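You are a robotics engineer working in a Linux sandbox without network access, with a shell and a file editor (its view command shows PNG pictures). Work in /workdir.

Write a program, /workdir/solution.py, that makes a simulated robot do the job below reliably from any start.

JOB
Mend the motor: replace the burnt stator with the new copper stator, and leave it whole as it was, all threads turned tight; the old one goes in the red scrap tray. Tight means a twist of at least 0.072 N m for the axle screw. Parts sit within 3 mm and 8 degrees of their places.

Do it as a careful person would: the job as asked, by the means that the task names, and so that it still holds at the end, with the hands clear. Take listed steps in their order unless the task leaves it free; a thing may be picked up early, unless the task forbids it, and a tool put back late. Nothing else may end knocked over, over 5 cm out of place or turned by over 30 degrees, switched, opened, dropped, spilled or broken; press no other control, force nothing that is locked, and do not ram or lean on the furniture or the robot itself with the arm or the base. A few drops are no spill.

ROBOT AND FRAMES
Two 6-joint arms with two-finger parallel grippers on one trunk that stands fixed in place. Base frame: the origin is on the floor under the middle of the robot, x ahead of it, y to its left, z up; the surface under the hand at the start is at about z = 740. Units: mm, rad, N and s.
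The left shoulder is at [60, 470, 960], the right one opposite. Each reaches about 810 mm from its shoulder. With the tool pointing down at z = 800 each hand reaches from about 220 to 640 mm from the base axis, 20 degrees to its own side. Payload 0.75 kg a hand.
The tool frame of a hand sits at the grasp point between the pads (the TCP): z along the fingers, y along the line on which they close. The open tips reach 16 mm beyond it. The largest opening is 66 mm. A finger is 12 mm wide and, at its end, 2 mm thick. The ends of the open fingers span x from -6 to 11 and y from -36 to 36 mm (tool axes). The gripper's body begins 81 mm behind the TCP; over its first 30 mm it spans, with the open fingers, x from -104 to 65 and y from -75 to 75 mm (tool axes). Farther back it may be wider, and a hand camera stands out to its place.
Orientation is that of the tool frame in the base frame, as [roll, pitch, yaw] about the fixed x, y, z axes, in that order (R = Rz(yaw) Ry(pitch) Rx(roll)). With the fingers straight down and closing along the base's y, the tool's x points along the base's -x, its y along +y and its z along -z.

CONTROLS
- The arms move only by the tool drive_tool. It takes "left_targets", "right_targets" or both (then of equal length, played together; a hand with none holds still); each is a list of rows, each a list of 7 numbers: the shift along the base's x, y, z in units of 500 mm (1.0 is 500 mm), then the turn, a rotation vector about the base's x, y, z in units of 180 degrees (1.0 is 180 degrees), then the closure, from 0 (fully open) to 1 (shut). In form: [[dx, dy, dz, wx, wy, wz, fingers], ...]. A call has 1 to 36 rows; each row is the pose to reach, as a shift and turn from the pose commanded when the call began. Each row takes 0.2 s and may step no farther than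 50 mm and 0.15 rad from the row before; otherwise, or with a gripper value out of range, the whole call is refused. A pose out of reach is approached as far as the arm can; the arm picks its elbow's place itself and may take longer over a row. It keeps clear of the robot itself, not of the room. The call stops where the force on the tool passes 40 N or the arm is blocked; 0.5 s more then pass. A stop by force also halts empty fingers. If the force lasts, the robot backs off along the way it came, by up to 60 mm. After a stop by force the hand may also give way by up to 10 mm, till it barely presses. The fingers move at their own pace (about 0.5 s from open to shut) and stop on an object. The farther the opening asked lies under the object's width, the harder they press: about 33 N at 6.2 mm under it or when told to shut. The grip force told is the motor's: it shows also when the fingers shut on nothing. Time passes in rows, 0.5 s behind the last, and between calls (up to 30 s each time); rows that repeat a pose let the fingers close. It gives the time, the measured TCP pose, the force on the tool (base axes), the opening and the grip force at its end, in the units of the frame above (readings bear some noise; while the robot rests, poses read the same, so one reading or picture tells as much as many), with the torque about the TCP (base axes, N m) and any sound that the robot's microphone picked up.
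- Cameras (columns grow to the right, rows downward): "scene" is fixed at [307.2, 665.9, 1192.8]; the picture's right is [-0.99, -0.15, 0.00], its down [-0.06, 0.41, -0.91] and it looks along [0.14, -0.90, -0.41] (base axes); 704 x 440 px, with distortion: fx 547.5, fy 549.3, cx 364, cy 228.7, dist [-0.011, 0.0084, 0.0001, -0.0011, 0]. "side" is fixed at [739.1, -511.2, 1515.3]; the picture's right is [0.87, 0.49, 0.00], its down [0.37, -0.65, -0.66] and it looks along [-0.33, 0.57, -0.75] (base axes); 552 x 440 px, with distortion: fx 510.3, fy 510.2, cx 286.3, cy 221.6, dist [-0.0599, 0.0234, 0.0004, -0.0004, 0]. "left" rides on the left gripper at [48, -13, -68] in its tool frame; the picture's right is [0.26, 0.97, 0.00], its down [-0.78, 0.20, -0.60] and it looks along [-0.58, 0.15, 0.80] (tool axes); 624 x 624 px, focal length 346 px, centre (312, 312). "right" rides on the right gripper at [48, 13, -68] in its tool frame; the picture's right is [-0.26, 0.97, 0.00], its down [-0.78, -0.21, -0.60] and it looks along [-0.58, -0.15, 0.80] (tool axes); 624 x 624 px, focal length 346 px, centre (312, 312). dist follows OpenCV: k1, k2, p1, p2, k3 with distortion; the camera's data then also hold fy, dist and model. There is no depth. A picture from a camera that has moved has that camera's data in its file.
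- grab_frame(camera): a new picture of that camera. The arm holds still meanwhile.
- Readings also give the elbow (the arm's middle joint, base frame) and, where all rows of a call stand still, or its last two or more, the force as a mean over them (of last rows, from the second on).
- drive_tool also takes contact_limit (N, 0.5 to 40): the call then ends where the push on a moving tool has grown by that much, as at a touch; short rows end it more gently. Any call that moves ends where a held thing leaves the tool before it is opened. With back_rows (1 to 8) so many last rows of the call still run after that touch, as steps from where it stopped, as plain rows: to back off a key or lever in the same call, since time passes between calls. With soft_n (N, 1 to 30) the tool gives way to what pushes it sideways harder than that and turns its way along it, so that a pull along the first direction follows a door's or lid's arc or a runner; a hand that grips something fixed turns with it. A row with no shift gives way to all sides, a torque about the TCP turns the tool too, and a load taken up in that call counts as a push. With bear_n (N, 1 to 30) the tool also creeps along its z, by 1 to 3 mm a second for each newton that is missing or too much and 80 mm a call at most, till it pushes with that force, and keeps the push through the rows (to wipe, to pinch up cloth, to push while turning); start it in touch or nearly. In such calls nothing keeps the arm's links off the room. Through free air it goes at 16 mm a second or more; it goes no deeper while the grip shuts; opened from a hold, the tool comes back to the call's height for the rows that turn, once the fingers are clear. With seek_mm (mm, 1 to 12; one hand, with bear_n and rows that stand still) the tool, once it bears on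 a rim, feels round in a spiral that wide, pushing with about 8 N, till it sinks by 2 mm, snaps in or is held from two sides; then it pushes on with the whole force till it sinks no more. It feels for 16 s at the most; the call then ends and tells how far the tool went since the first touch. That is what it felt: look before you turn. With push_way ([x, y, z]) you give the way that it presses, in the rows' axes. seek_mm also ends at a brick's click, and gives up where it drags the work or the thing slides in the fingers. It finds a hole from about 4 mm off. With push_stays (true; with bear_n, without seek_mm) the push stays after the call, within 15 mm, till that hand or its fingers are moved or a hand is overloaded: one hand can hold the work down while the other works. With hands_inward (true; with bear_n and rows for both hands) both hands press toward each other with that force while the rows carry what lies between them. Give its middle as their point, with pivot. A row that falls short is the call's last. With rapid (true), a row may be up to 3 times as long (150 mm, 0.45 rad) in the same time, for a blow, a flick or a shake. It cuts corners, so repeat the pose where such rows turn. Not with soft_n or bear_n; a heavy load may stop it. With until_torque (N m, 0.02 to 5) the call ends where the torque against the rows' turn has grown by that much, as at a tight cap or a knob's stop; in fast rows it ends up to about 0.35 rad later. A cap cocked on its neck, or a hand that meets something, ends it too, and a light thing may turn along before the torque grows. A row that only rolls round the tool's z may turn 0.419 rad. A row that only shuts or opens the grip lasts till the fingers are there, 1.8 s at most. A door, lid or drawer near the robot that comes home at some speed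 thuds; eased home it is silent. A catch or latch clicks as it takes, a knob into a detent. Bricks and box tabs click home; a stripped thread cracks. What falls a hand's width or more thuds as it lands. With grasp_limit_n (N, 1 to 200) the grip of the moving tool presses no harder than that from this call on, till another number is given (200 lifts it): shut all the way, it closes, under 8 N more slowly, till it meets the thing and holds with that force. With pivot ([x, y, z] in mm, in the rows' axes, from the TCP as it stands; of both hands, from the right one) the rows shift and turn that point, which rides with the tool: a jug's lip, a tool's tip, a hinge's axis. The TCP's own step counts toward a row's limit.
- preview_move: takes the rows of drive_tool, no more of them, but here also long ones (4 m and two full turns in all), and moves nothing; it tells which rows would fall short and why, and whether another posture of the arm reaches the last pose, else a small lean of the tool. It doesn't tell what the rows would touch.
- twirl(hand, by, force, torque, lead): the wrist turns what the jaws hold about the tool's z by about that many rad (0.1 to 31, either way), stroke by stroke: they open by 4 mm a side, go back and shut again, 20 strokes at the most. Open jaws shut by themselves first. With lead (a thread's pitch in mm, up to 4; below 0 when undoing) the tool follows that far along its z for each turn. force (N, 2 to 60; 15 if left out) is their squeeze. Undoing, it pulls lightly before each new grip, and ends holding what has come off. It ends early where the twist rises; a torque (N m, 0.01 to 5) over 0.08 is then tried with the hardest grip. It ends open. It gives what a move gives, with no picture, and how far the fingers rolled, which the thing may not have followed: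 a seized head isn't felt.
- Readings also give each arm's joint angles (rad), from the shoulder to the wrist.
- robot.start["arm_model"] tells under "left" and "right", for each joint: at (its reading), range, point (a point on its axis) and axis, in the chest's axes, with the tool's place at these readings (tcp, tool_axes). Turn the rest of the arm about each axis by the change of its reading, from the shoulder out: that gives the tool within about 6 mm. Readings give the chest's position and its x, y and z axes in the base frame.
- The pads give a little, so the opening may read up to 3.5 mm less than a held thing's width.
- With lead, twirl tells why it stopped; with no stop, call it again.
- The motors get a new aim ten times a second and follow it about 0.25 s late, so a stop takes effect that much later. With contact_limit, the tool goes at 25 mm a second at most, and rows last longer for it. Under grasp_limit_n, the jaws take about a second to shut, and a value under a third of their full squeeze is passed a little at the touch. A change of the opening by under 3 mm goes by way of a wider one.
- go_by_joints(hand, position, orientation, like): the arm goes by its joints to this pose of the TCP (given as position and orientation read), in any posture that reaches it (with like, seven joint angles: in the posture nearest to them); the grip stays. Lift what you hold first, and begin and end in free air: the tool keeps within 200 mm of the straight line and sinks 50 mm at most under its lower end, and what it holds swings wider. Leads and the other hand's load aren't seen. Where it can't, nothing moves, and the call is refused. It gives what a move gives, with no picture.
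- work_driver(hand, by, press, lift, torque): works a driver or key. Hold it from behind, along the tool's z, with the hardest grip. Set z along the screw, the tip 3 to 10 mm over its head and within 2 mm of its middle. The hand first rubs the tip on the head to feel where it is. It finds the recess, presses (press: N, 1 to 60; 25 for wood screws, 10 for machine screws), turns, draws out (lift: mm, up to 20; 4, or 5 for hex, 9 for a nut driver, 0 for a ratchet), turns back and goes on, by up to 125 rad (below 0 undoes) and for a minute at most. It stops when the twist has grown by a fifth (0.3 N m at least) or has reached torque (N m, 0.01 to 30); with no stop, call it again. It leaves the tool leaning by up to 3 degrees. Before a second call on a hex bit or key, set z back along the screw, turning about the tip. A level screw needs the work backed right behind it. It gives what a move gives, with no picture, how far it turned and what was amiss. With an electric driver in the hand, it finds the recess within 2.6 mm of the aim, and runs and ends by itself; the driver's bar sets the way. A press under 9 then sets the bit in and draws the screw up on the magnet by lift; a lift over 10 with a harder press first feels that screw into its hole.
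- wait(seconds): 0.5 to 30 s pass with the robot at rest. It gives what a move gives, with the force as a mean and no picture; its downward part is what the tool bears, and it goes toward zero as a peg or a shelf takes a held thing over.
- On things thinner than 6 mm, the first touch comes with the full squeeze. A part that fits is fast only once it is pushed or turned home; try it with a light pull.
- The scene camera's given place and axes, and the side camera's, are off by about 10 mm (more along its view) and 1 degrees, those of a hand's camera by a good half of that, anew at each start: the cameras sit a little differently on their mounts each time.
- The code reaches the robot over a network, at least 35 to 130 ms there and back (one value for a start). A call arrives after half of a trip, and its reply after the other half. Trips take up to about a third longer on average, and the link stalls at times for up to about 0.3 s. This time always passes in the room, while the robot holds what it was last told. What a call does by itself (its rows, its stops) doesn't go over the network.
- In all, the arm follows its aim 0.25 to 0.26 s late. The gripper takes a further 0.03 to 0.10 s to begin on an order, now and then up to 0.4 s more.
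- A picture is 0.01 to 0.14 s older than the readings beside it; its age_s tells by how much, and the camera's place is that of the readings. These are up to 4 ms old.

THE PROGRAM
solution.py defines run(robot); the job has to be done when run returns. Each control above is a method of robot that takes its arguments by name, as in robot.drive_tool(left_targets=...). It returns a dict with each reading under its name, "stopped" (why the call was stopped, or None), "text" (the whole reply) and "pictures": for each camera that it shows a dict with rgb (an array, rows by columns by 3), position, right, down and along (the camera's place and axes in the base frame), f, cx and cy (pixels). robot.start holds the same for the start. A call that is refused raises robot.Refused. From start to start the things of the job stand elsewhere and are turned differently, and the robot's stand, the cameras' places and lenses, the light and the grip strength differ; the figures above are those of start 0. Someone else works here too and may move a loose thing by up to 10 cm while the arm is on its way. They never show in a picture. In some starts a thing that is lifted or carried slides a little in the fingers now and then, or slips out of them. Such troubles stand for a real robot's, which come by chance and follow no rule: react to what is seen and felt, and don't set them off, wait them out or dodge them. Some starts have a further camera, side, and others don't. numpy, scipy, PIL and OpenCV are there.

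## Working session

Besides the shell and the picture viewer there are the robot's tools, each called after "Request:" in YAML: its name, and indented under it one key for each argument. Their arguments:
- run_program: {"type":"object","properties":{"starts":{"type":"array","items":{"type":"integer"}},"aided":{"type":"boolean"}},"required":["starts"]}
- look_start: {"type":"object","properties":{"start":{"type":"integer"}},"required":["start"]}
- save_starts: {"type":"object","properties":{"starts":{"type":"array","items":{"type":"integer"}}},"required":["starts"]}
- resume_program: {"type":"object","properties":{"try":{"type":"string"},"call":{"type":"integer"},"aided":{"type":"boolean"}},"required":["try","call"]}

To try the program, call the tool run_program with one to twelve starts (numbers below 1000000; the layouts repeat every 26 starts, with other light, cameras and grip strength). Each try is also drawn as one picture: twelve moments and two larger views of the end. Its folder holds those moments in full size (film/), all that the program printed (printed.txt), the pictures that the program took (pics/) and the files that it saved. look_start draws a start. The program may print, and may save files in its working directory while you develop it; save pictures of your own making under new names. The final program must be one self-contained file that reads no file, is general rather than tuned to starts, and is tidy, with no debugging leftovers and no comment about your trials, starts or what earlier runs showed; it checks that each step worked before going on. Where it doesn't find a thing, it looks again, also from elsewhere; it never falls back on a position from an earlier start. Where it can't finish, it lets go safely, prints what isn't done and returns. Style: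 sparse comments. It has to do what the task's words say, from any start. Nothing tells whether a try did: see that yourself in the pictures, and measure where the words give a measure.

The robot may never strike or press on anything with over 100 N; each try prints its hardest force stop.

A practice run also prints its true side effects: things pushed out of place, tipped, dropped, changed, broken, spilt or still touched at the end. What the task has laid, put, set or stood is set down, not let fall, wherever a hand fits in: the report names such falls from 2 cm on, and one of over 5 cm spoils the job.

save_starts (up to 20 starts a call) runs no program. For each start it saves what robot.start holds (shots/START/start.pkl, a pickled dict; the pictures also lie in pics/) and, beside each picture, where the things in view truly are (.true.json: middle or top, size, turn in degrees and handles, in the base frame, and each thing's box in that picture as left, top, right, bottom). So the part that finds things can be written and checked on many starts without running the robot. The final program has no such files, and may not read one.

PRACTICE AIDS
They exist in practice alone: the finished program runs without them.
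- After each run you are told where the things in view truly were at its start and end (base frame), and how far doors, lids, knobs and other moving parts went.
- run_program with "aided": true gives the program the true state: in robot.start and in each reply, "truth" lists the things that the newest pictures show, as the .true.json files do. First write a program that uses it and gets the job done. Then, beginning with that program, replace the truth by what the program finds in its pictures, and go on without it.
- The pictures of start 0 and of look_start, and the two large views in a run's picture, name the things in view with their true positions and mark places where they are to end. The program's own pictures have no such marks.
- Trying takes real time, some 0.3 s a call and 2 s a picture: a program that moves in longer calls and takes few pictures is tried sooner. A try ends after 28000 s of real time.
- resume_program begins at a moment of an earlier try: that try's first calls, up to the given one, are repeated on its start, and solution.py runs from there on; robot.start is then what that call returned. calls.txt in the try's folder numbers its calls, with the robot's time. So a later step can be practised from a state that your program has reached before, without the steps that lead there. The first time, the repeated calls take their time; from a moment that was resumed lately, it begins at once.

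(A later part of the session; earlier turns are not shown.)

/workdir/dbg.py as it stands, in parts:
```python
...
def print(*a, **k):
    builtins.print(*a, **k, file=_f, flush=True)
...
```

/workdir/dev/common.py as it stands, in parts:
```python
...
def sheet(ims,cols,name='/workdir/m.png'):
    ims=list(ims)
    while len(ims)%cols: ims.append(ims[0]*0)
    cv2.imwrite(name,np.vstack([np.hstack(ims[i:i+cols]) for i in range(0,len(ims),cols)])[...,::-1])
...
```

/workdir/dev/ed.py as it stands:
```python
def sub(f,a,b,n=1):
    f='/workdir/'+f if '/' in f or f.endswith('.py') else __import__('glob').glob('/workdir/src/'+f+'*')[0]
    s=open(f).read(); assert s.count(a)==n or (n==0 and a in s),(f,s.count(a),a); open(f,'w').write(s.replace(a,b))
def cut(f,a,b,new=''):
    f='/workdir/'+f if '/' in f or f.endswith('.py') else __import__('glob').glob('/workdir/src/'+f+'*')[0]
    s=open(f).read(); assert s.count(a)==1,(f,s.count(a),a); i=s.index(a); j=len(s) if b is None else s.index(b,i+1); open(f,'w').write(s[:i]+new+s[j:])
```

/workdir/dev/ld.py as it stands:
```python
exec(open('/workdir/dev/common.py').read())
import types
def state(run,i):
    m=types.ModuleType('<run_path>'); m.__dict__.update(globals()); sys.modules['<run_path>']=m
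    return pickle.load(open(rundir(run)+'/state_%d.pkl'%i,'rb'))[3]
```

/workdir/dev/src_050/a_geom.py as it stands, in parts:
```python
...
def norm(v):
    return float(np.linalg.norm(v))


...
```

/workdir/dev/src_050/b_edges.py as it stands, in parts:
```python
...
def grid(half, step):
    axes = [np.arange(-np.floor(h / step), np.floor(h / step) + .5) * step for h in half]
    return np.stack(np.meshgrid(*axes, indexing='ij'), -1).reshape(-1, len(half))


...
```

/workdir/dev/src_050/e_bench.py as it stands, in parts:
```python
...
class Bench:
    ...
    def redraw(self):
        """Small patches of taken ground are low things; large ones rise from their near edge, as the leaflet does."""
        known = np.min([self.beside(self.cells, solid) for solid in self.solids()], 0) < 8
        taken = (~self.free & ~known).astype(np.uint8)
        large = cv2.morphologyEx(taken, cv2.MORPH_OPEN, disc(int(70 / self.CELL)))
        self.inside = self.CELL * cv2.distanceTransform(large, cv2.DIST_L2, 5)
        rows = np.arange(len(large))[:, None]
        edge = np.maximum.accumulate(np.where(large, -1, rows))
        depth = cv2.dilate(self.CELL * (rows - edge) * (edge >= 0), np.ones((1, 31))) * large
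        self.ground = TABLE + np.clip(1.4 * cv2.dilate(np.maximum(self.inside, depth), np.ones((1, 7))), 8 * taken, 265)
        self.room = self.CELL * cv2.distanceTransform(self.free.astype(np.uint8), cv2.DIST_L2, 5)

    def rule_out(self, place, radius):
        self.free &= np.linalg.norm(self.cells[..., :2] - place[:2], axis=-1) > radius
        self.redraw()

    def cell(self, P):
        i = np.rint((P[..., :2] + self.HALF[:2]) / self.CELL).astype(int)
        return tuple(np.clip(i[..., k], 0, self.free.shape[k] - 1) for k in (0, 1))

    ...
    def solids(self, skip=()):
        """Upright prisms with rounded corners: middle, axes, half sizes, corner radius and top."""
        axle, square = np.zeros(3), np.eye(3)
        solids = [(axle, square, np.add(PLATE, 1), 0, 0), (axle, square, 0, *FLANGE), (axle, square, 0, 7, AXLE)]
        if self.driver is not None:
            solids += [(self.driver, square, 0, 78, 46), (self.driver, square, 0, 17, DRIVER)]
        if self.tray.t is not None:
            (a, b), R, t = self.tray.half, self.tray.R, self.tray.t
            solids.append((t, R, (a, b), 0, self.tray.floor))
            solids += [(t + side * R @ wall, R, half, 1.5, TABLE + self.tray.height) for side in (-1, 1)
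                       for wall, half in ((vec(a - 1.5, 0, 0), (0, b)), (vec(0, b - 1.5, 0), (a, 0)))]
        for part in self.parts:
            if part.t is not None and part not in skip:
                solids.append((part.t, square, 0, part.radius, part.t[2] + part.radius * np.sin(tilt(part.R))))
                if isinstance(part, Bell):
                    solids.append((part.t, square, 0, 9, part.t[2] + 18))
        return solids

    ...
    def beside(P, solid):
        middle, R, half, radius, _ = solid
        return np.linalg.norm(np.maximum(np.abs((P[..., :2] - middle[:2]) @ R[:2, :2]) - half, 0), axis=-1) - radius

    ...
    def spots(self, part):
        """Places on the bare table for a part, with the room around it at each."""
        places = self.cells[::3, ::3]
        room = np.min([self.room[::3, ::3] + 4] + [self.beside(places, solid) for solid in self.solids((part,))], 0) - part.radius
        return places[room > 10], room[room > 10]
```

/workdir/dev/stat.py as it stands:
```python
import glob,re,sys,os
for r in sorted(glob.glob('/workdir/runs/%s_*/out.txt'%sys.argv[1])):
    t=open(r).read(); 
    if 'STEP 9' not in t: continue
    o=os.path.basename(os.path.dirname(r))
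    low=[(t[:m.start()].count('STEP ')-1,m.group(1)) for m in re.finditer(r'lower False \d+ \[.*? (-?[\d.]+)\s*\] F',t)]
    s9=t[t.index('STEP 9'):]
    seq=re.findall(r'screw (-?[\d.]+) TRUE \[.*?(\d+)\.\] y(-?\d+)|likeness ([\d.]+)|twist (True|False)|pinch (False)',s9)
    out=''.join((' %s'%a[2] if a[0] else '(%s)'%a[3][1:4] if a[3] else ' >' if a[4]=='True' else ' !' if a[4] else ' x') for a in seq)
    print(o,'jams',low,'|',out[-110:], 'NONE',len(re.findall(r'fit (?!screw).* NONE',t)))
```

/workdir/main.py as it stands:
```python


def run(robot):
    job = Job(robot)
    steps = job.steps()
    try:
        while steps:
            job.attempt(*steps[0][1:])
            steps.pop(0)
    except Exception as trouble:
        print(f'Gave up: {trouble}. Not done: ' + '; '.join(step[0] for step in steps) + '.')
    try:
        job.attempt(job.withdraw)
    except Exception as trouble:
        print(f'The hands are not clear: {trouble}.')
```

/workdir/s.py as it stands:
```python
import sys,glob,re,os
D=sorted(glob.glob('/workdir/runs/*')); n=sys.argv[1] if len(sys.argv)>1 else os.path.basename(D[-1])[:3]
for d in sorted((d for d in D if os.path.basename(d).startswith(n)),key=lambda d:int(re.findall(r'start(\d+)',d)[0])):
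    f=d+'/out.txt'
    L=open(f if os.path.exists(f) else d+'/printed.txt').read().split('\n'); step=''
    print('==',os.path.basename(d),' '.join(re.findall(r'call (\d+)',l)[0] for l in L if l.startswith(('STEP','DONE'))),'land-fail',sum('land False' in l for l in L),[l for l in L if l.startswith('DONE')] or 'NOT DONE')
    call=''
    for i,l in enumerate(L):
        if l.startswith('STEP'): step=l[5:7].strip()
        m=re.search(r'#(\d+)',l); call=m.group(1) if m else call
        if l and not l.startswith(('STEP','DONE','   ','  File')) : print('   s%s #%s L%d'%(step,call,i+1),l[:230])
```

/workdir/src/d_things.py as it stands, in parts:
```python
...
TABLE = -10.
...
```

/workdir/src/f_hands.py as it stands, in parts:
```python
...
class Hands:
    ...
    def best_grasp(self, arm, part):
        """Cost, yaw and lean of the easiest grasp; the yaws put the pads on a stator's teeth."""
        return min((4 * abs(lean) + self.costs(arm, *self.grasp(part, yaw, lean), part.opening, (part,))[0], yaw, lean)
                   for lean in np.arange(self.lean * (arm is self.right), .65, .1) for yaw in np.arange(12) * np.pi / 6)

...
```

View /workdir/m.png

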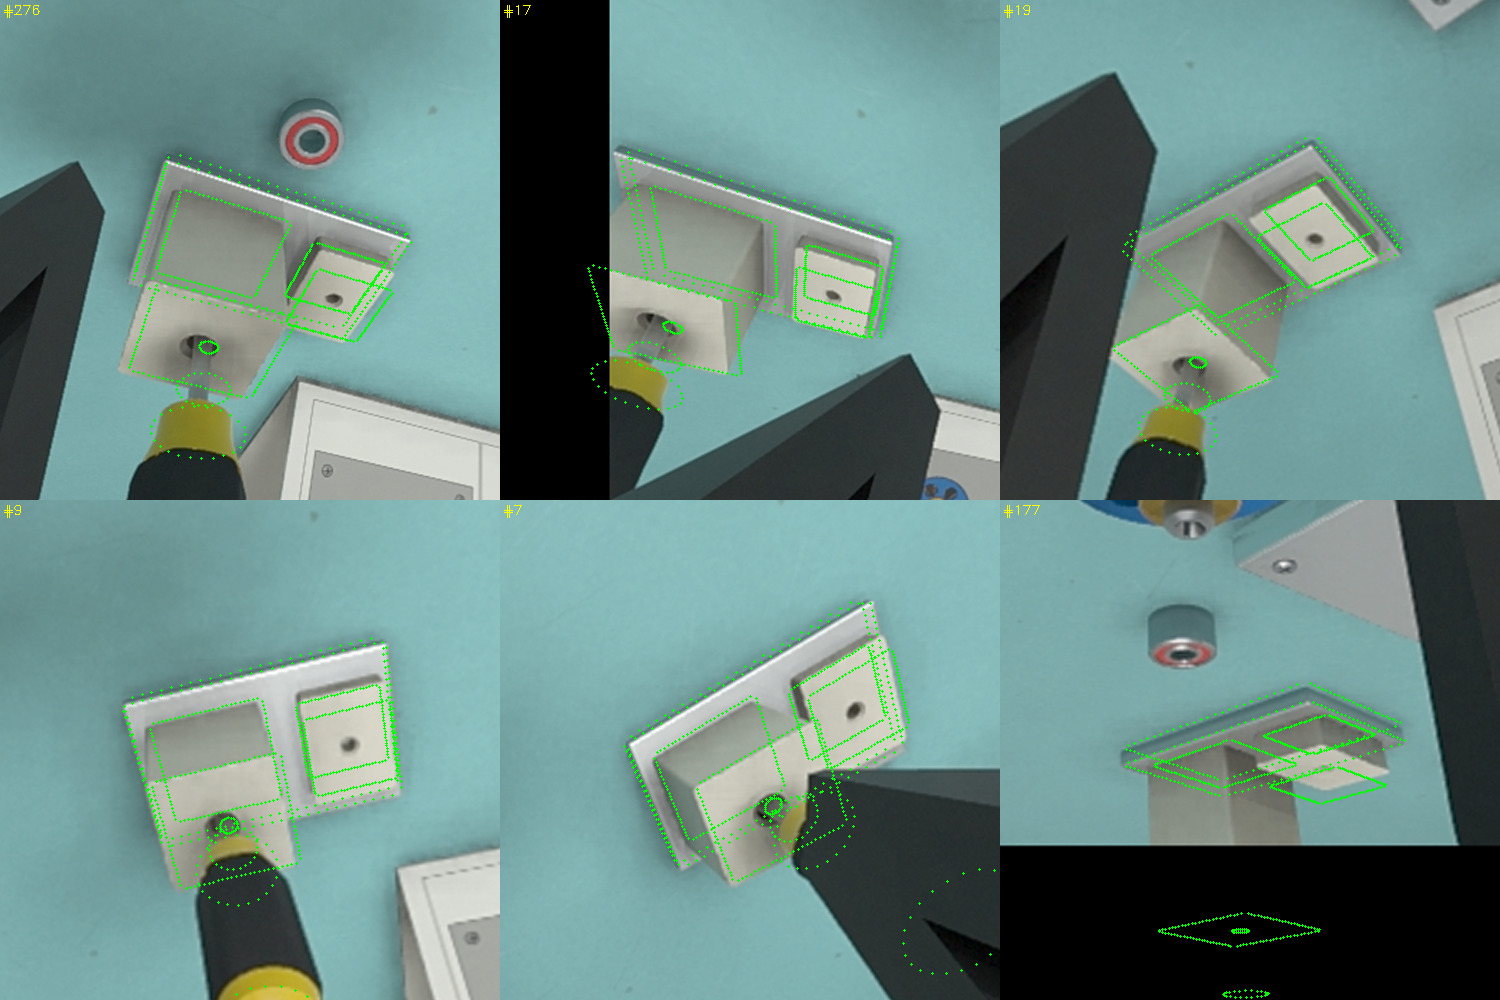

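```bash
cd /workdir && cp -r src dev/src_056 && python3 - <<'E'
exec(open('/workdir/dev/ed.py').read())
sub('e',"""        known = np.min([self.beside(self.cells, solid) for solid in self.solids()], 0) < 8
        taken""","""        known = np.min([self.beside(self.cells, solid) for solid in self.solids()], 0) < 8
        holder = self.driver is not None and np.linalg.norm((self.cells - self.driver)[..., :2], axis=-1) < 86
        known |= holder
        taken""")
sub('e',"""        self.ground = TABLE + np.clip(1.4 * cv2.dilate(np.maximum(self.inside, depth), np.ones((1, 7))), 8 * taken, 265)
""","""        low = 8 * taken + 17 * (holder & ~self.free)
        self.ground = TABLE + np.clip(1.4 * cv2.dilate(np.maximum(self.inside, depth), np.ones((1, 7))), low, 265)
""")
sub('e',"(self.driver, square, 0, 78, 46)","(self.driver, square, 0, 34, 46)")
E
cat > dev/reachmap.py <<'E'
exec(open('/workdir/dev/ld.py').read())
run=sys.argv[1]; job=state(run,int(sys.argv[2])); b=job.bench; b.redraw()
print('driver',b.driver)
ims=[]
for part in (job.bearing,job.copper,job.bell):
    keep=part.R,part.t
    im=cv2.applyColorMap(np.clip((b.ground-TABLE)*6,0,255).astype(np.uint8),cv2.COLORMAP_BONE)
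    k=6; im=cv2.resize(im,None,fx=k,fy=k,interpolation=cv2.INTER_NEAREST)
    px=lambda P:(int((P[1]+b.HALF[1])/4*k+k/2),int((P[0]+b.HALF[0])/4*k+k/2))
    bad=0
    for d in grid((144,144,0),16):
        P=np.r_[(b.driver+d)[:2],TABLE+part.height]
        if b.room[b.cell(P)]<part.radius+2 or norm(P[:2])<60: continue
        part.R,part.t=np.eye(3),P
        c=[job.best_grasp(a,part) for a in (job.right,)]
        cost,yaw,lean=c[0]
        bad+=cost==np.inf
        cv2.circle(im,px(P),5,(255,0,0) if cost==np.inf else (0,255,0) if abs(lean)<.05 else (255,255,0) if lean>0 else (0,255,255),-1)
    part.R,part.t=keep
    cv2.circle(im,px(b.driver),25,(255,0,255),2); cv2.circle(im,px(np.zeros(3)),36,(255,0,255),2)
    x,y=px(b.driver); ims.append(im[x*0+max(y-250,0):y+250,x-250:x+250]); print(part.name,bad)
sheet(ims,3)
E
time python3 dev/reachmap.py 056_start145 7
```

```text
driver [  86.97 -195.93  142.  ]
bearing 46
copper stator 27
rotor bell 21
real	1m52.523s
user	1m52.540s
sys	0m0.180s
```

View /workdir/m.png

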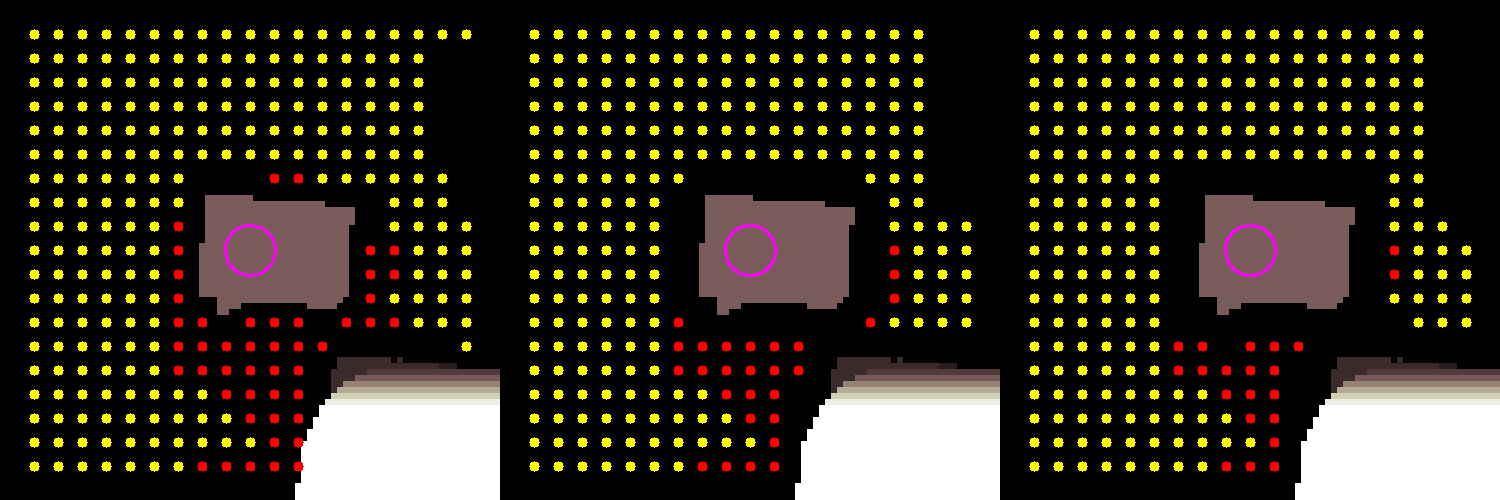

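```bash
cd /workdir && cat dbg.py b.sh; sed -n 255,285p runs/056_start145/calls.txt | cut -c1-150
```

```text
import resource, pickle, builtins, time, os, sys, types, traceback
np.set_printoptions(precision=2, suppress=True, linewidth=220)
LOG = []
_G = globals()
_f = open('out.txt', 'w')
def print(*a, **k):
    builtins.print(*a, **k, file=_f, flush=True)
NAMES = {'washer': 'brass cup washer', 'rotor bell': 'rotor bell', 'bearing': 'ball bearing', 'copper stator': 'copper stator', 'burnt stator': 'burnt stator', 'scrap tray': 'red scrap tray'}
class Spy:
    def __init__(s, robot):
        global SPY
        SPY = s; s.r = robot; s.start = robot.start; s.Refused = robot.Refused; s.known = {}; s.n = 0; s.t = 0; s.motor = None; s.take(robot.start)
    def take(s, r):
        s.t = r.get('t', s.t)
        for t in r.get('truth') or []:
            if 'centre' in t: s.known[t['name']] = dict(t, n=s.n)
        if s.motor is None and 'rotor bell' in s.known: s.motor = np.array(s.known['rotor bell']['centre']) * [1, 1, 0] + [0, 0, 750]
    def __getattr__(s, name):
        f = getattr(s.r, name)
        def g(**k):
            s.n += 1
            if s.n > MAX_CALLS: raise RuntimeError('too many calls')
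            try: r = f(**k)
            except s.Refused as e:
                print('  #%d %s REFUSED' % (s.n, name), e); raise
            s.take(r)
            extra = [l for l in r['text'].split('\n') if not l.startswith(('left_', 'right_', 'chest', 't:', 'taken', 'right joints', 'left joints', 'stopped in'))]
            if extra or r['stopped']: print('  #%d %.0fs %s' % (s.n, s.t, name), {a: b for a, b in k.items() if 'targets' not in a and name != 'go_by_joints'}, r['stopped'], extra)
            return r
        return g
    def true(s, name):
        t = s.known.get(NAMES.get(name, name))
        return '' if not t else 'TRUE %s y%d t%d (%d)' % (np.array(t['centre']) - s.motor, t['yaw'], t['tilt'], s.n - t['n'])
TAG = ['']
def wrapm(cls, name, after=None, before=None):
    f = getattr(cls, name)
    def g(self, *a, **k):
        n = SPY.n
        if before: before(self, *a, **k)
        r = f(self, *a, **k)
        if after: after(self, r, SPY.n - n, *a, **k)
        return r
    setattr(cls, name, g)
def _lk(self, s, n):
    s.log = dict(n=SPY.n, hand=self.hand, tag=TAG[0], R=s.R, t=s.t, q=s.q, w=self.width, pose=self.pose, site=self.site, balance=self.balance, held=self.load and self.held, load=self.load and self.load.name,
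        truth={k: (v['centre'], v['yaw'], v['tilt']) for k, v in SPY.known.items()}, motor=SPY.motor, mount=self.mount, offsets=self.offsets, time=SPY.t, fits=[]); LOG.append(s.log)
wrapm(Arm, 'look', _lk)
wrapm(Arm, 'place_camera', lambda self, r, n, s: hasattr(s, 'log') and s.log.update(R=s.R, t=s.t, pose=self.place(s.q), site=self.site))
wrapm(Arm, 'land', lambda self, r, n, p, R, *a, **k: print('      land', r, n, 'at', p, 'miss', self.p - p, np.degrees(rotvec(self.R @ R.T)).round(1), 'sag', (self.sag * 1000).round(0)))
wrapm(Arm, 'calibrate', lambda self, r, n, s, f: print('    cal', self.hand, '%.2f' % f.share, f.count, f.t, 'site', self.site[1], np.degrees(self.offsets)))
wrapm(Arm, 'shift_site', lambda self, r, n, by: print('      shift', by))
def _fit(self, f, n, shot, R, t, *a, **k):
    if f and hasattr(shot, 'log'):
        P = self.outline((shot.t - f.t) @ f.R)[0]; shot.log['marks'] = np.vstack([shot.log.get('marks', np.zeros((0, 2))), shot.project(P @ f.R.T + f.t)]); shot.log['fits'].append((self.name, f.R, f.t))
    if TAG[0] != 'survey': print('      #%d fit' % SPY.n, self.name, *(('m%.2f s%.2f n%d' % (f.match, f.share, f.count), f.t, 'd', f.t - t, np.degrees(between(UP, f.R[:, 2]))[:2].round(1), 'y%.1f' % np.degrees(azimuth(f.R[:, 0]))) if f else ('NONE', t)), SPY.true(self.name))
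wrapm(Thing, 'fit', _fit)
wrapm(Hands, 'travel', lambda self, r, n, arm, p, R: print('    #%d travel' % SPY.n, arm.hand, n, p.round(0), 'yaw %.0f lean %.0f' % (np.degrees(heading_of(R)), np.degrees(tilt(R))), 'miss', (arm.p - p).round(0)))
wrapm(Hands, 'best_grasp', lambda self, r, n, arm, part: print('    grasp', arm.hand, part.name, np.array(r)))
wrapm(Hands, 'best_set_down', lambda self, r, n, arm, *a: print('    spot', arm.hand, '%.2f' % r[0], r[1]))
wrapm(Hands, 'lift', lambda self, r, n, arm, m: print('    lifted', arm.p, 'w', arm.width, 'held', arm.held[1]), lambda self, arm, m: print('    #%d gripped' % SPY.n, arm.p, 'w', arm.width))
wrapm(Hands, 'measure_load', lambda self, r, n, arm, s: print('      held', arm.held[1], np.degrees(between(-UP, arm.held[0][:, 2]))[:2].round(1), 'w', arm.width))
wrapm(Hands, 'release', None, lambda self, arm: (arm.carry_along(), print('    #%d release at' % SPY.n, arm.load.t, 'F', arm.reading('contact_force'))))
wrapm(Hands, 'hunt', None, lambda self, t: print('  HUNT', t.name, t.t))
wrapm(Job, 'over_screw', lambda self, r, n, roll: print('    #%d screw %.2f' % (SPY.n, self.screw.t[2] - SCREW if r else 99), SPY.true('axle screw'), SPY.true('brass cup washer')))
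wrapm(Job, 'pinch', lambda self, r, n: print('    pinch', r, n, 'w', self.right.width, self.right.p, self.right.reading('contact_force'), 'grip', self.right.reading('finger_force'), SPY.true('rotor bell')))
wrapm(Arm, 'twist', lambda self, r, n, a: print('    twist', r, '%.2f of %.2f' % (self.q[5], a), self.p, 'w', self.width, 'F', self.reading('contact_force'), 'T', self.reading('torque')))
wrapm(Arm, 'lower', lambda self, r, n, p, R: print('    lower', r, n, self.p - p, 'F', self.reading('contact_force')))
TRACE = []
_play = Arm.play
def _pl(self, aims, *a, **k):
    a0, q0, n, step = self.aim, self.q, SPY.n, self.in_step
    try: return _play(self, aims, *a, **k)
    finally: TRACE.append(dict(n=SPY.n, hand=self.hand, a0=a0, q0=q0, aims=np.array(aims), a1=self.aim, q=self.q, raw=np.array(self.reading('joint angles'))[JOINTS], load=self.load and self.load.name, by=sys._getframe(1).f_code.co_name, sag=self.sag, step=step, F=self.reading('contact_force'), w=self.width, p=self.p))
Arm.play = _pl
_likeness = likeness
def likeness(a, b):
    r = _likeness(a, b); print('    likeness %.3f' % r); return r
def _reg():
    m = types.ModuleType(_G['__name__']); m.__dict__.update(_G); sys.modules[_G['__name__']] = m
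def save(job, i):
    _reg(); job.right.robot = job.left.robot = None
    pickle.dump((SPY.n, SPY.motor, SPY.known, job), open('state_%s.pkl' % i, 'wb')); job.right.robot = job.left.robot = SPY
def load(path):
    _reg(); SPY.n, SPY.motor, SPY.known, job = pickle.load(open(path, 'rb')); job.right.robot = job.left.robot = SPY
    job.__dict__.setdefault('washer', Washer())
    return job
RESUME = None
TROUBLES = [0]
_recover = Job.recover
def _rec(self):
    TROUBLES[0] += 1
    if TROUBLES[0] > MAX_TROUBLES: raise RuntimeError('too many troubles')
    _recover(self)
Job.recover = _rec
MAX_TROUBLES = 6
MAX_CALLS = 650
STOP = 99
def run(robot):
    robot = Spy(robot); t0 = time.time()
    try:
        global RESUME
        if isinstance(RESUME, list):
            RESUME = min(RESUME, key=lambda r: (lambda j: norm(np.array(j.right.state['right_position']) - robot.start['right_position']) + norm(np.array(j.right.state['left_position']) - robot.start['left_position']))(load('/workdir/runs/%s/state_%d.pkl' % r))); print('resumed', RESUME)
        job, first = (load('/workdir/runs/%s/state_%d.pkl' % RESUME), RESUME[1]) if RESUME else (Job(robot), 0)
        for i, (name, *step) in enumerate(job.steps() + [('withdraw', job.withdraw)]):
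            if i < first or STOP <= i: continue
            save(job, i); TAG[0] = step[0].__name__ + (' ' + step[1].name if step[1:] else '')
            print('STEP %d %s: call %d, %.0f s, real %.0f s' % (i, name, SPY.n, SPY.t, time.time() - t0))
            job.attempt(*step)
            if i == 0: print('   things', job.tray.t, job.copper.t, 'driver', job.bench.driver, 'heading', np.degrees(job.heading), 'lean %.2f' % job.lean, job.right.mount_known, job.left.mount_known)
        print('DONE call %d, %.0f s, real %.0f s, cpu %.0f s, %.0f MB' % (SPY.n, SPY.t, time.time() - t0, time.process_time(), resource.getrusage(0).ru_maxrss / 1024))
    except Exception: print(traceback.format_exc())
    finally: pickle.dump(LOG, open('log.pkl', 'wb')); pickle.dump(TRACE, open('trace.pkl', 'wb'))
#!/bin/bash
# b.sh [python lines appended to the debug build]; b.sh final -> the plain program
cd /workdir
if [ "$1" = final ]; then cat src/*.py main.py > solution.py; else cat src/*.py dbg.py > solution.py; [ -f "$1" ] && cat "$1" >> solution.py || echo "$1" >> solution.py; fi
python3 -m py_compile solution.py
255 384.0 s drive_tool
256 385.4 s drive_tool
257 385.4 s grab_frame
258 386.7 s drive_tool
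259 387.7 s drive_tool
260 389.1 s drive_tool
261 389.1 s grab_frame
262 391.1 s drive_tool
263 392.0 s drive_tool
264 393.6 s drive_tool
265 394.8 s drive_tool
266 394.8 s grab_frame
267 396.6 s drive_tool
268 396.6 s grab_frame
269 397.6 s drive_tool
270 398.6 s drive_tool
271 400.1 s drive_tool
272 401.6 s drive_tool
273 402.6 s drive_tool
274 402.6 s grab_frame
275 404.3 s drive_tool
276 404.3 s grab_frame
277 406.0 s drive_tool
278 406.8 s drive_tool
279 408.3 s drive_tool
280 409.8 s drive_tool
281 410.6 s drive_tool
282 411.8 s drive_tool
283 412.5 s drive_tool
284 413.8 s drive_tool
285 414.6 s drive_tool
```

```bash
cd /workdir && python3 - <<'E'
exec(open('/workdir/dev/ed.py').read())
sub('e',"""        known = np.min([self.beside(self.cells, solid) for solid in self.solids()], 0) < 8
        holder = self.driver is not None and np.linalg.norm((self.cells - self.driver)[..., :2], axis=-1) < 86
        known |= holder
""","""        holder = self.from_driver(self.cells) < 86
        known = holder | (np.min([self.beside(self.cells, solid) for solid in self.solids()], 0) < 8)
""")
sub('e',"""    def rule_out(self""","""    def from_driver(self, P):
        return np.linalg.norm(P[..., :2] - (np.inf if self.driver is None else self.driver[:2]), axis=-1)

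    def rule_out(self""")
sub('e',"""        room = np.min([self.room[::3, ::3] + 4] + [self.beside(places, solid) for solid in self.solids((part,))], 0) - part.radius
""","""        rooms = [self.beside(places, solid) for solid in self.solids((part,))]
        room = np.min(rooms + [self.room[::3, ::3] + 4, self.from_driver(places) - 85], 0) - part.radius
""")
E
./b.sh "RESUME=('056_start145',7); MAX_CALLS=800"; python3 dev/stat.py 056
```

```text
056_start138 jams [] | (.25) > 117(.36) > 166(.46) > -147(.44) > -102(.27) ! -56(.28) > 172(.21) > 34(.30) > 7(.26) > 6(.82) ! 5(.87) NONE 0
056_start142 jams [] | 6) > -38(.25) > 9(.29) > 52(.28) > 100(.22) > 158(.28) ! 136(.27) ! 136 x 136 ! 132(.82) ! 132(.81) > 132(.85) NONE 5
056_start143 jams [(6, '35.04')] |  29 > 77(.48) > 124(.47) > 178(.23) x 178 > -133(.32) > -82(.38) > -35(.50) > 18(.34) > 16(.79) > 16(.88) NONE 0
056_start146 jams [] | (.38) > 138(.34) > -176(.26) > -129(.31) > -87(.37) ! 6(.89) > -12(.65) ! -39(.40) ! -39 ! -39(.95) > -39(.93) NONE 0
056_start147 jams [] | (.32) > 107(.21) > 152(.33) > -161(.36) > -117(.29) x -117 > -70(.48) > 21(.90) > 6(.60) x 6 > 5(.84) > 4(.84) NONE 0
056_start148 jams [] |  16 > 61(.42) > 109(.28) > 156(.26) > -158(.30) > -111(.28) > -65(.38) x -65 > 4(.48) > -1(.74) > -2(.94) NONE 0
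056_start149 jams [] | 0) > -129(.36) > -84(.44) > -37(.29) > 9(.31) > 56(.28) > -77(.35) > 149(.30) > 124(.53) > 121(.87) > 121(.89) NONE 0
```

Request:
resume_program:
  try: "056_start145"
  call: 261
  aided: true

```text
start 145: the program ran to its end; ended at 384 s after 9 calls; force stops 3, the hardest at 46 N; side effects: none; picture: runs/057_start145/film.png
truly, at the start (base frame, mm): copper stator middle [355.0, 87.0, 749.0], turned 31.0 degrees; ball bearing middle [465.0, -50.0, 798.0], turned -90.0 degrees; rotor bell middle [465.0, -50.0, 792.0], turned -90.0 degrees; brass cup washer middle [465.0, -50.0, 812.0], turned -90.0 degrees; axle screw middle [465.0, -50.0, 811.0], turned -90.0 degrees; burnt stator middle [465.0, -50.0, 784.0], turned -90.0 degrees; scrap top [325.0, 247.0, 744.0], turned -113.0 degrees; yellow screwdriver middle [545.0, -246.0, 824.0], turned -95.0 degrees; red scrap tray middle [325.0, 247.0, 756.0], turned -113.0 degrees; screwdriver holder middle [547.0, -226.0, 768.0], turned -95.0 degrees; stator holder middle [480.0, 165.0, 749.0], turned -90.0 degrees; motor leaflet middle [737.0, 9.0, 873.0], turned -97.0 degrees
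truly, at the end (base frame, mm): copper stator middle [302.0, 29.0, 749.0], turned 30.0 degrees; rotor bell middle [465.0, -50.0, 792.0], turned 126.0 degrees; brass cup washer middle [465.0, -50.0, 812.0], turned 51.0 degrees; axle screw middle [465.0, -50.0, 813.0], turned 174.0 degrees; scrap top [324.0, 246.0, 744.0], turned -113.0 degrees; yellow screwdriver middle [545.0, -246.0, 824.0], turned -95.0 degrees; screwdriver holder middle [547.0, -226.0, 768.0], turned -95.0 degrees; motor leaflet middle [737.0, 9.0, 873.0], turned -97.0 degrees; red scrap tray middle [324.0, 246.0, 756.0], turned -113.0 degrees; stator holder middle [480.0, 165.0, 749.0], turned -90.0 degrees
```

```bash
cd /workdir && cat runs/057_start145/out.txt | cut -c1-220 | tail -40; cat runs/057_start145/printed.txt | head; tail -14 runs/057_start145/calls.txt; grep -n "^STEP" runs/056_start145/out.txt; head -5 runs/056_start145/calls.txt; wc -l runs/056_start145/calls.txt
```

```text
  #270 drive_tool REFUSED row 1 steps farther than a row can; nothing moved
Traceback (most recent call last):
  File "solution.py", line 520, in play
    reply = self.note(self.robot.drive_tool(**{self.hand + '_targets': rows}))
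                      ~~~~~~~~~~~~~~~~~~~~~^^^^^^^^^^^^^^^^^^^^^^^^^^^^^^^^^^
  File "solution.py", line 1646, in g
    try: r = f(**k)
             ~^^^^^
Refused: row 1 steps farther than a row can; nothing moved

During handling of the above exception, another exception occurred:

Traceback (most recent call last):
  File "solution.py", line 1732, in run
    job.attempt(*step)
    ~~~~~~~~~~~^^^^^^^
  File "solution.py", line 1597, in attempt
    self.recover()
    ~~~~~~~~~~~~^^
  File "solution.py", line 1716, in _rec
    _recover(self)
    ~~~~~~~~^^^^^^
  File "solution.py", line 1586, in recover
    arm.relax()
    ~~~~~~~~~^^
  File "solution.py", line 589, in relax
    self.play([self.q + self.sag])
    ~~~~~~~~~^^^^^^^^^^^^^^^^^^^^^
  File "solution.py", line 1695, in _pl
    try: return _play(self, aims, *a, **k)
                ~~~~~^^^^^^^^^^^^^^^^^^^^^
  File "solution.py", line 522, in play
    raise Trouble(f'a move was refused ({refusal})')
<run_path>.Trouble: a move was refused (row 1 steps farther than a row can; nothing moved)

252 370.0 s drive_tool
253 371.4 s drive_tool
254 372.8 s drive_tool
255 374.2 s drive_tool
256 375.6 s drive_tool
257 375.6 s grab_frame
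258 377.1 s drive_tool
259 378.1 s drive_tool
260 379.4 s drive_tool
261 379.5 s grab_frame
262 380.9 s drive_tool
263 382.1 s drive_tool
264 383.0 s drive_tool
265 383.1 s grab_frame
1:STEP 0 look over the table: call 0, 0 s, real 1 s
25:STEP 1 measure the motor: call 34, 47 s, real 99 s
34:STEP 2 undo the screw: call 37, 62 s, real 112 s
89:STEP 3 take off the rotor bell: call 105, 183 s, real 248 s
110:STEP 4 take off the bearing: call 128, 213 s, real 293 s
131:STEP 5 put the burnt stator in the tray: call 150, 236 s, real 325 s
166:STEP 6 put on the copper stator: call 190, 288 s, real 388 s
251:STEP 7 put on the bearing: call 261, 389 s, real 509 s
1 2.5 s go_by_joints
2 4.5 s go_by_joints
3 4.5 s grab_frame
4 6.1 s drive_tool
5 6.2 s grab_frame
285 runs/056_start145/calls.txt
```

View /workdir/runs/057_start145/film.png

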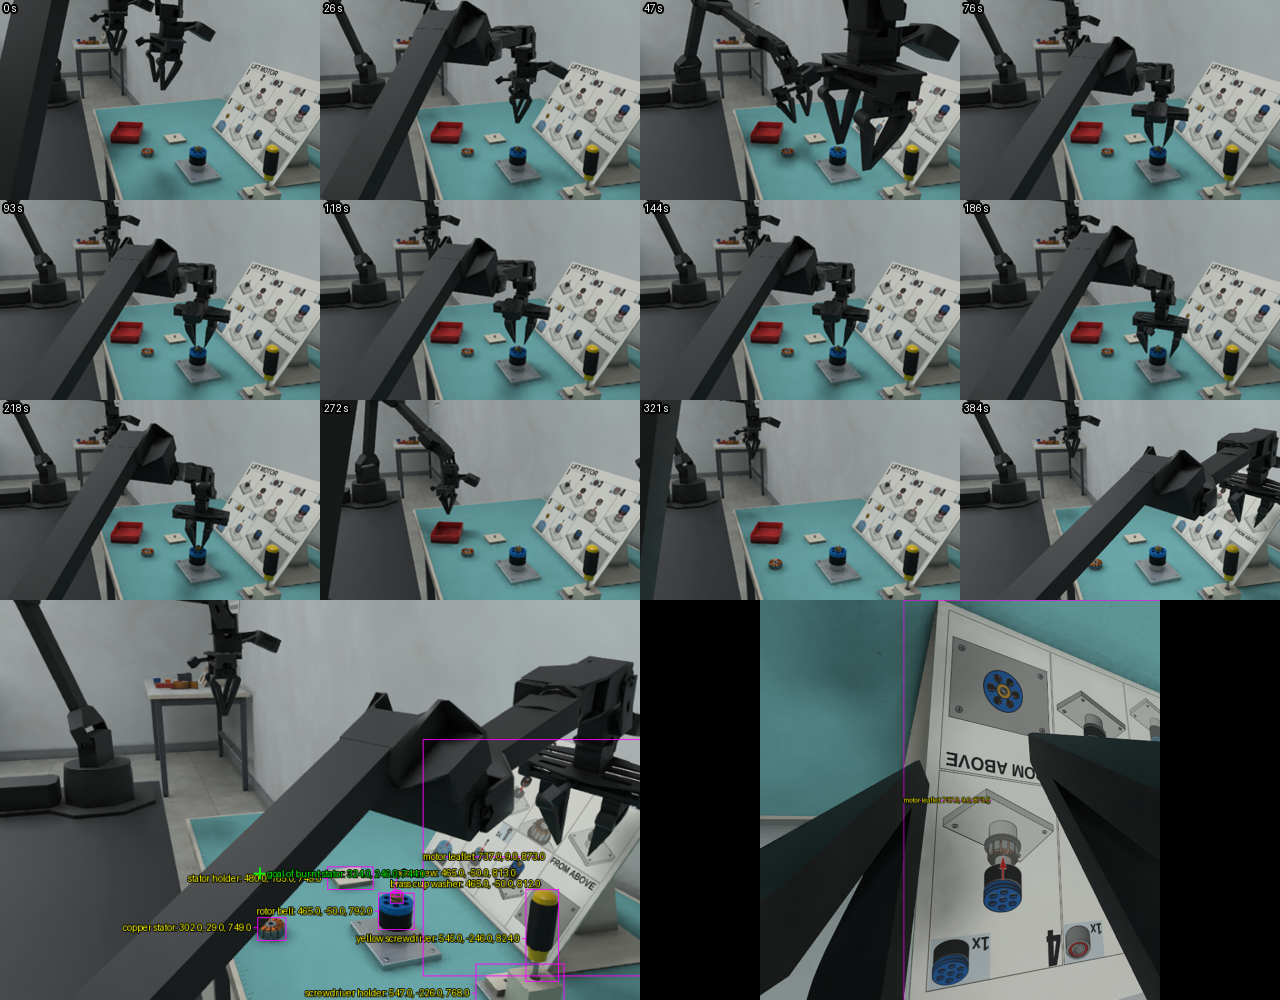

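```bash
cd /workdir && ./b.sh "MAX_CALLS=900"
```

```text
(no output)
```

Request:
run_program:
  starts: [145,161,157,168,167,171]
  aided: true

```text
start 145: the program ran to its end; ended at 516 s after 356 calls; force stops 0; side effects: none; picture: runs/058_start145/film.png
truly, at the start (base frame, mm): copper stator middle [355.0, 87.0, 749.0], turned 31.0 degrees; ball bearing middle [465.0, -50.0, 798.0], turned -90.0 degrees; rotor bell middle [465.0, -50.0, 792.0], turned -90.0 degrees; brass cup washer middle [465.0, -50.0, 812.0], turned -90.0 degrees; axle screw middle [465.0, -50.0, 811.0], turned -90.0 degrees; burnt stator middle [465.0, -50.0, 784.0], turned -90.0 degrees; scrap top [325.0, 247.0, 744.0], turned -113.0 degrees; yellow screwdriver middle [545.0, -246.0, 824.0], turned -95.0 degrees; red scrap tray middle [325.0, 247.0, 756.0], turned -113.0 degrees; screwdriver holder middle [547.0, -226.0, 768.0], turned -95.0 degrees; stator holder middle [480.0, 165.0, 749.0], turned -90.0 degrees; motor leaflet middle [737.0, 9.0, 873.0], turned -97.0 degrees
truly, at the end (base frame, mm): copper stator middle [465.0, -50.0, 784.0], turned -30.0 degrees; ball bearing middle [465.0, -50.0, 798.0], turned -87.0 degrees; rotor bell middle [465.0, -50.0, 792.0], turned -90.0 degrees; brass cup washer middle [465.0, -50.0, 812.0], turned -147.0 degrees; axle screw middle [465.0, -50.0, 811.0], turned 23.0 degrees; burnt stator middle [327.0, 247.0, 752.0], turned -58.0 degrees; scrap top [325.0, 247.0, 744.0], turned -113.0 degrees; red scrap tray middle [325.0, 247.0, 756.0], turned -113.0 degrees; yellow screwdriver middle [545.0, -246.0, 824.0], turned -95.0 degrees; screwdriver holder middle [547.0, -226.0, 768.0], turned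 -95.0 degrees; stator holder middle [480.0, 165.0, 749.0], turned -90.0 degrees

start 161: the program ran to its end; ended at 570 s after 387 calls; force stops 0; side effects: none; picture: runs/058_start161/film.png
truly, at the start (base frame, mm): copper stator middle [475.0, -102.0, 759.0], turned -109.0 degrees; rotor bell middle [515.0, -100.0, 792.0], turned -90.0 degrees; brass cup washer middle [515.0, -100.0, 812.0], turned -90.0 degrees; axle screw middle [515.0, -100.0, 811.0], turned -90.0 degrees; scrap top [381.0, 55.0, 744.0], turned -81.0 degrees; yellow screwdriver middle [440.0, -221.0, 824.0], turned -54.0 degrees; screwdriver holder middle [428.0, -205.0, 768.0], turned -54.0 degrees; red scrap tray middle [381.0, 55.0, 756.0], turned -81.0 degrees; stator holder middle [530.0, 115.0, 749.0], turned -90.0 degrees
truly, at the end (base frame, mm): copper stator middle [515.0, -100.0, 784.0], turned -91.0 degrees; ball bearing middle [515.0, -100.0, 798.0], turned -91.0 degrees; rotor bell middle [516.0, -100.0, 792.0], turned -90.0 degrees; brass cup washer middle [516.0, -100.0, 812.0], turned -90.0 degrees; axle screw middle [515.0, -100.0, 811.0], turned 161.0 degrees; burnt stator middle [378.0, 47.0, 752.0], turned -88.0 degrees; scrap top [381.0, 55.0, 744.0], turned -81.0 degrees; yellow screwdriver middle [440.0, -221.0, 824.0], turned -54.0 degrees; screwdriver holder middle [428.0, -205.0, 768.0], turned -54.0 degrees; red scrap tray middle [381.0, 55.0, 756.0], turned -81.0 degrees

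start 157: the program ran to its end; ended at 481 s after 329 calls; force stops 0; side effects: none; picture: runs/058_start157/film.png
truly, at the start (base frame, mm): copper stator middle [356.0, -189.0, 749.0], turned 160.0 degrees; ball bearing middle [465.0, -150.0, 798.0], turned -90.0 degrees; rotor bell middle [465.0, -150.0, 792.0], turned -90.0 degrees; brass cup washer middle [465.0, -150.0, 812.0], turned -90.0 degrees; axle screw middle [465.0, -150.0, 811.0], turned -90.0 degrees; burnt stator middle [465.0, -150.0, 784.0], turned -90.0 degrees; scrap top [340.0, 75.0, 744.0], turned -105.0 degrees; red scrap tray middle [340.0, 75.0, 756.0], turned -105.0 degrees; yellow screwdriver middle [381.0, -322.0, 824.0], turned -113.0 degrees; stator holder middle [480.0, 65.0, 749.0], turned -90.0 degrees; screwdriver holder middle [389.0, -303.0, 768.0], turned -113.0 degrees
truly, at the end (base frame, mm): copper stator middle [465.0, -150.0, 784.0], turned 150.0 degrees; ball bearing middle [465.0, -150.0, 798.0], turned -99.0 degrees; rotor bell middle [466.0, -150.0, 792.0], turned -90.0 degrees; brass cup washer middle [465.0, -150.0, 812.0], turned -90.0 degrees; axle screw middle [465.0, -150.0, 811.0], turned -75.0 degrees; burnt stator middle [338.0, 63.0, 752.0], turned -90.0 degrees; scrap top [340.0, 75.0, 744.0], turned -105.0 degrees; yellow screwdriver middle [381.0, -322.0, 824.0], turned -113.0 degrees; screwdriver holder middle [389.0, -303.0, 768.0], turned -113.0 degrees; red scrap tray middle [340.0, 75.0, 756.0], turned -105.0 degrees

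start 168: the program ran to its end; ended at 455 s after 312 calls; force stops 0; side effects: none; picture: runs/058_start168/film.png
truly, at the start (base frame, mm): copper stator middle [403.0, -77.0, 754.0], turned 91.0 degrees; ball bearing middle [465.0, -100.0, 798.0], turned -90.0 degrees; rotor bell middle [465.0, -100.0, 792.0], turned -90.0 degrees; brass cup washer middle [465.0, -100.0, 812.0], turned -90.0 degrees; axle screw middle [465.0, -100.0, 811.0], turned -90.0 degrees; burnt stator middle [465.0, -100.0, 784.0], turned -90.0 degrees; scrap top [335.0, 96.0, 744.0], turned -77.0 degrees; red scrap tray middle [335.0, 96.0, 756.0], turned -77.0 degrees; stator holder middle [480.0, 115.0, 749.0], turned -90.0 degrees; yellow screwdriver middle [558.0, -278.0, 824.0], turned -82.0 degrees; screwdriver holder middle [555.0, -258.0, 768.0], turned -82.0 degrees
truly, at the end (base frame, mm): copper stator middle [465.0, -100.0, 784.0], turned 91.0 degrees; ball bearing middle [465.0, -100.0, 798.0], turned -88.0 degrees; rotor bell middle [466.0, -99.0, 792.0], turned -90.0 degrees; brass cup washer middle [465.0, -100.0, 812.0], turned -90.0 degrees; axle screw middle [465.0, -100.0, 811.0], turned 16.0 degrees; burnt stator middle [326.0, 88.0, 752.0], turned -89.0 degrees; scrap top [335.0, 96.0, 744.0], turned -77.0 degrees; yellow screwdriver middle [558.0, -278.0, 824.0], turned -82.0 degrees; screwdriver holder middle [555.0, -258.0, 768.0], turned -82.0 degrees; red scrap tray middle [335.0, 96.0, 756.0], turned -77.0 degrees; stator holder middle [480.0, 115.0, 749.0], turned -90.0 degrees

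start 167: the program ran to its end; ended at 568 s after 410 calls; force stops 0; side effects: none; picture: runs/058_start167/film.png
truly, at the start (base frame, mm): copper stator middle [588.0, -191.0, 749.0], turned 131.0 degrees; ball bearing middle [515.0, -150.0, 798.0], turned -90.0 degrees; rotor bell middle [515.0, -150.0, 792.0], turned -90.0 degrees; brass cup washer middle [515.0, -150.0, 812.0], turned -90.0 degrees; axle screw middle [515.0, -150.0, 811.0], turned -90.0 degrees; burnt stator middle [515.0, -150.0, 784.0], turned -90.0 degrees; scrap top [364.0, 58.0, 744.0], turned -101.0 degrees; yellow screwdriver middle [435.0, -307.0, 824.0], turned -54.0 degrees; screwdriver holder middle [424.0, -291.0, 768.0], turned -54.0 degrees; red scrap tray middle [364.0, 58.0, 756.0], turned -101.0 degrees; stator holder middle [530.0, 65.0, 749.0], turned -90.0 degrees; motor leaflet middle [777.0, -267.0, 873.0], turned -76.0 degrees
truly, at the end (base frame, mm): copper stator middle [516.0, -150.0, 784.0], turned 150.0 degrees; ball bearing middle [515.0, -150.0, 798.0], turned -103.0 degrees; rotor bell middle [515.0, -151.0, 792.0], turned -90.0 degrees; brass cup washer middle [515.0, -150.0, 812.0], turned -90.0 degrees; axle screw middle [515.0, -150.0, 811.0], turned 128.0 degrees; burnt stator middle [361.0, 50.0, 752.0], turned -84.0 degrees; scrap top [364.0, 58.0, 744.0], turned -101.0 degrees; yellow screwdriver middle [435.0, -307.0, 824.0], turned -54.0 degrees; screwdriver holder middle [424.0, -291.0, 768.0], turned -54.0 degrees; red scrap tray middle [364.0, 58.0, 756.0], turned -101.0 degrees

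start 171: the program ran to its end; ended at 535 s after 373 calls; force stops 0; side effects: none; picture: runs/058_start171/film.png
truly, at the start (base frame, mm): copper stator middle [355.0, 87.0, 749.0], turned 31.0 degrees; ball bearing middle [465.0, -50.0, 798.0], turned -90.0 degrees; rotor bell middle [465.0, -50.0, 792.0], turned -90.0 degrees; brass cup washer middle [465.0, -50.0, 812.0], turned -90.0 degrees; axle screw middle [465.0, -50.0, 811.0], turned -90.0 degrees; burnt stator middle [465.0, -50.0, 784.0], turned -90.0 degrees; scrap top [325.0, 247.0, 744.0], turned -113.0 degrees; yellow screwdriver middle [545.0, -246.0, 824.0], turned -95.0 degrees; red scrap tray middle [325.0, 247.0, 756.0], turned -113.0 degrees; stator holder middle [480.0, 165.0, 749.0], turned -90.0 degrees; screwdriver holder middle [547.0, -226.0, 768.0], turned -95.0 degrees
truly, at the end (base frame, mm): copper stator middle [465.0, -50.0, 784.0], turned 31.0 degrees; ball bearing middle [465.0, -50.0, 798.0], turned -85.0 degrees; rotor bell middle [465.0, -51.0, 792.0], turned -90.0 degrees; brass cup washer middle [466.0, -50.0, 812.0], turned -90.0 degrees; axle screw middle [465.0, -50.0, 811.0], turned 8.0 degrees; burnt stator middle [327.0, 249.0, 752.0], turned -60.0 degrees; scrap top [325.0, 247.0, 744.0], turned -113.0 degrees; red scrap tray middle [325.0, 247.0, 756.0], turned -113.0 degrees; yellow screwdriver middle [545.0, -246.0, 824.0], turned -95.0 degrees; screwdriver holder middle [547.0, -226.0, 768.0], turned -95.0 degrees; stator holder middle [480.0, 165.0, 749.0], turned -90.0 degrees
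```

```bash
cd /workdir && python3 s.py 058 | grep -v "held thing left"; grep -h -A12 "HUNT" runs/058_start145/out.txt | cut -c1-200 | head -60; python3 dev/stat.py 058
```

```text
== 058_start145 0 34 37 94 117 139 179 240 268 291 351 356 land-fail 0 ['DONE call 356, 516 s, real 649 s, cpu 53 s, 219 MB']
   s6 #208 L192 the copper stator is not where it was; trying again
   s6 #208 L193   HUNT copper stator [-161.87   78.02    4.38]
== 058_start157 0 34 37 85 107 129 153 185 228 254 325 329 land-fail 0 ['DONE call 329, 481 s, real 605 s, cpu 48 s, 220 MB']
== 058_start161 0 35 39 122 144 169 193 237 264 311 382 387 land-fail 1 ['DONE call 387, 570 s, real 694 s, cpu 51 s, 218 MB']
== 058_start167 0 35 39 86 107 128 151 233 284 328 406 410 land-fail 1 ['DONE call 410, 568 s, real 725 s, cpu 62 s, 220 MB']
   s6 #166 L157 the copper stator slipped out of the fingers; trying again
   s6 #168 L159   HUNT copper stator [ 69.59 -44.23  88.58]
   s6 #183 L175 the fingers don't get round the copper stator; trying again
   s6 #195 L187 the copper stator slipped out of the fingers; trying again
   s6 #195 L188   HUNT copper stator [ 69.   -58.83  24.38]
   s7 #245 L239 the bearing slipped out of the fingers; trying again
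   s7 #247 L241   HUNT bearing [-102.28   80.68   89.14]
== 058_start168 0 34 37 86 110 132 153 183 211 235 308 312 land-fail 0 ['DONE call 312, 455 s, real 570 s, cpu 47 s, 221 MB']
== 058_start171 0 34 37 89 111 133 173 236 266 288 369 373 land-fail 0 ['DONE call 373, 535 s, real 657 s, cpu 51 s, 219 MB']
  HUNT copper stator [-161.87   78.02    4.38]
    #212 travel right 1 [-175.   51.  120.] yaw 64 lean 0 miss [-1. -1. -2.]
      #213 fit copper stator NONE [-105.49   63.56   42.  ] TRUE [-79.  75.  -1.] y13 t0 (0)
      #213 fit copper stator m0.36 s0.62 n79 [-111.95   58.52   51.41] d [ 0.53 -1.65 -0.59] [-4.4 17.2] y16.1 TRUE [-79.  75.  -1.] y13 t0 (0)
      #213 fit copper stator m0.68 s0.98 n138 [-80.14  74.82   6.27] d [ 4.37  1.1  -5.73] [-0.7 -0.7] y12.3 TRUE [-79.  75.  -1.] y13 t0 (0)
    #214 travel right 1 [-102.   41.   71.] yaw 57 lean 0 miss [-1. -3. -1.]
      #215 fit copper stator m0.69 s1.00 n156 [-79.66  74.75   6.34] d [ 0.48 -0.06  0.07] [-0.5 -0.4] y12.5 TRUE [-79.  75.  -1.] y13 t0 (0)
    grasp right copper stator [0.61 1.57 0.1 ]
    grasp left copper stator [0.04 5.24 0.  ]
    grasp right copper stator [0.61 1.57 0.1 ]
    #217 travel right 1 [-80.  77.  55.] yaw 102 lean 6 miss [-1. -0.  0.]
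      #218 fit copper stator m0.82 s0.81 n127 [-79.7   75.66   5.06] d [-0.04  0.9  -1.28] [0.1 0.2] y12.9 TRUE [-79.  75.  -1.] y13 t0 (0)
      land True 1 at [-80.15  77.62  32.3 ] miss [ 0.77 -0.16  0.16] [ 0.1 -0.1  0.2] sag [  1. -21.  -8.  -0.   3.   3.]
058_start145 jams [] |  36 > 89(.18) > 143(.21) > -171(.30) > -119(.27) > -73(.27) > -28(.28) > 29(.22) > 24(.87) > 23(.93) NONE 2
058_start157 jams [] | 4 > -15(.23) > 32(.31) > 82(.28) > 130(.24) > 177(.28) > -136(.22) > -51(.87) ! -74(.27) > -75(.86) > -75(.91) NONE 0
058_start161 jams [(8, '6.17'), (8, '5.81')] |  -174 > -127(.27) > -81(.35) > -35(.23) > 10(.41) > 55(.37) > 100(.37) > 179(.71) > 161(.73) > 161(.88) NONE 0
058_start167 jams [(8, '5.09'), (8, '5.23')] | ) > -172(.61) > -129(.59) > -85(.50) > -39(.52) > 5(.45) > 49(.41) > -87(.47) > 132(.44) > 129(.93) > 128(.95) NONE 3
058_start168 jams [] | .38) > 119(.17) > 166(.26) > -144(.21) > -98(.28) > -42(.35) > 18(.33) > 16(.85) ! 16(.69) > 16(.75) > 16(.79) NONE 0
058_start171 jams [(6, '34.12')] |  14 > 61(.31) > 112(.22) > 159(.29) > -133(.41) > -86(.27) > -34(.26) ! 142(.79) > 14(.33) > 8(.74) > 8(.86) NONE 1
```

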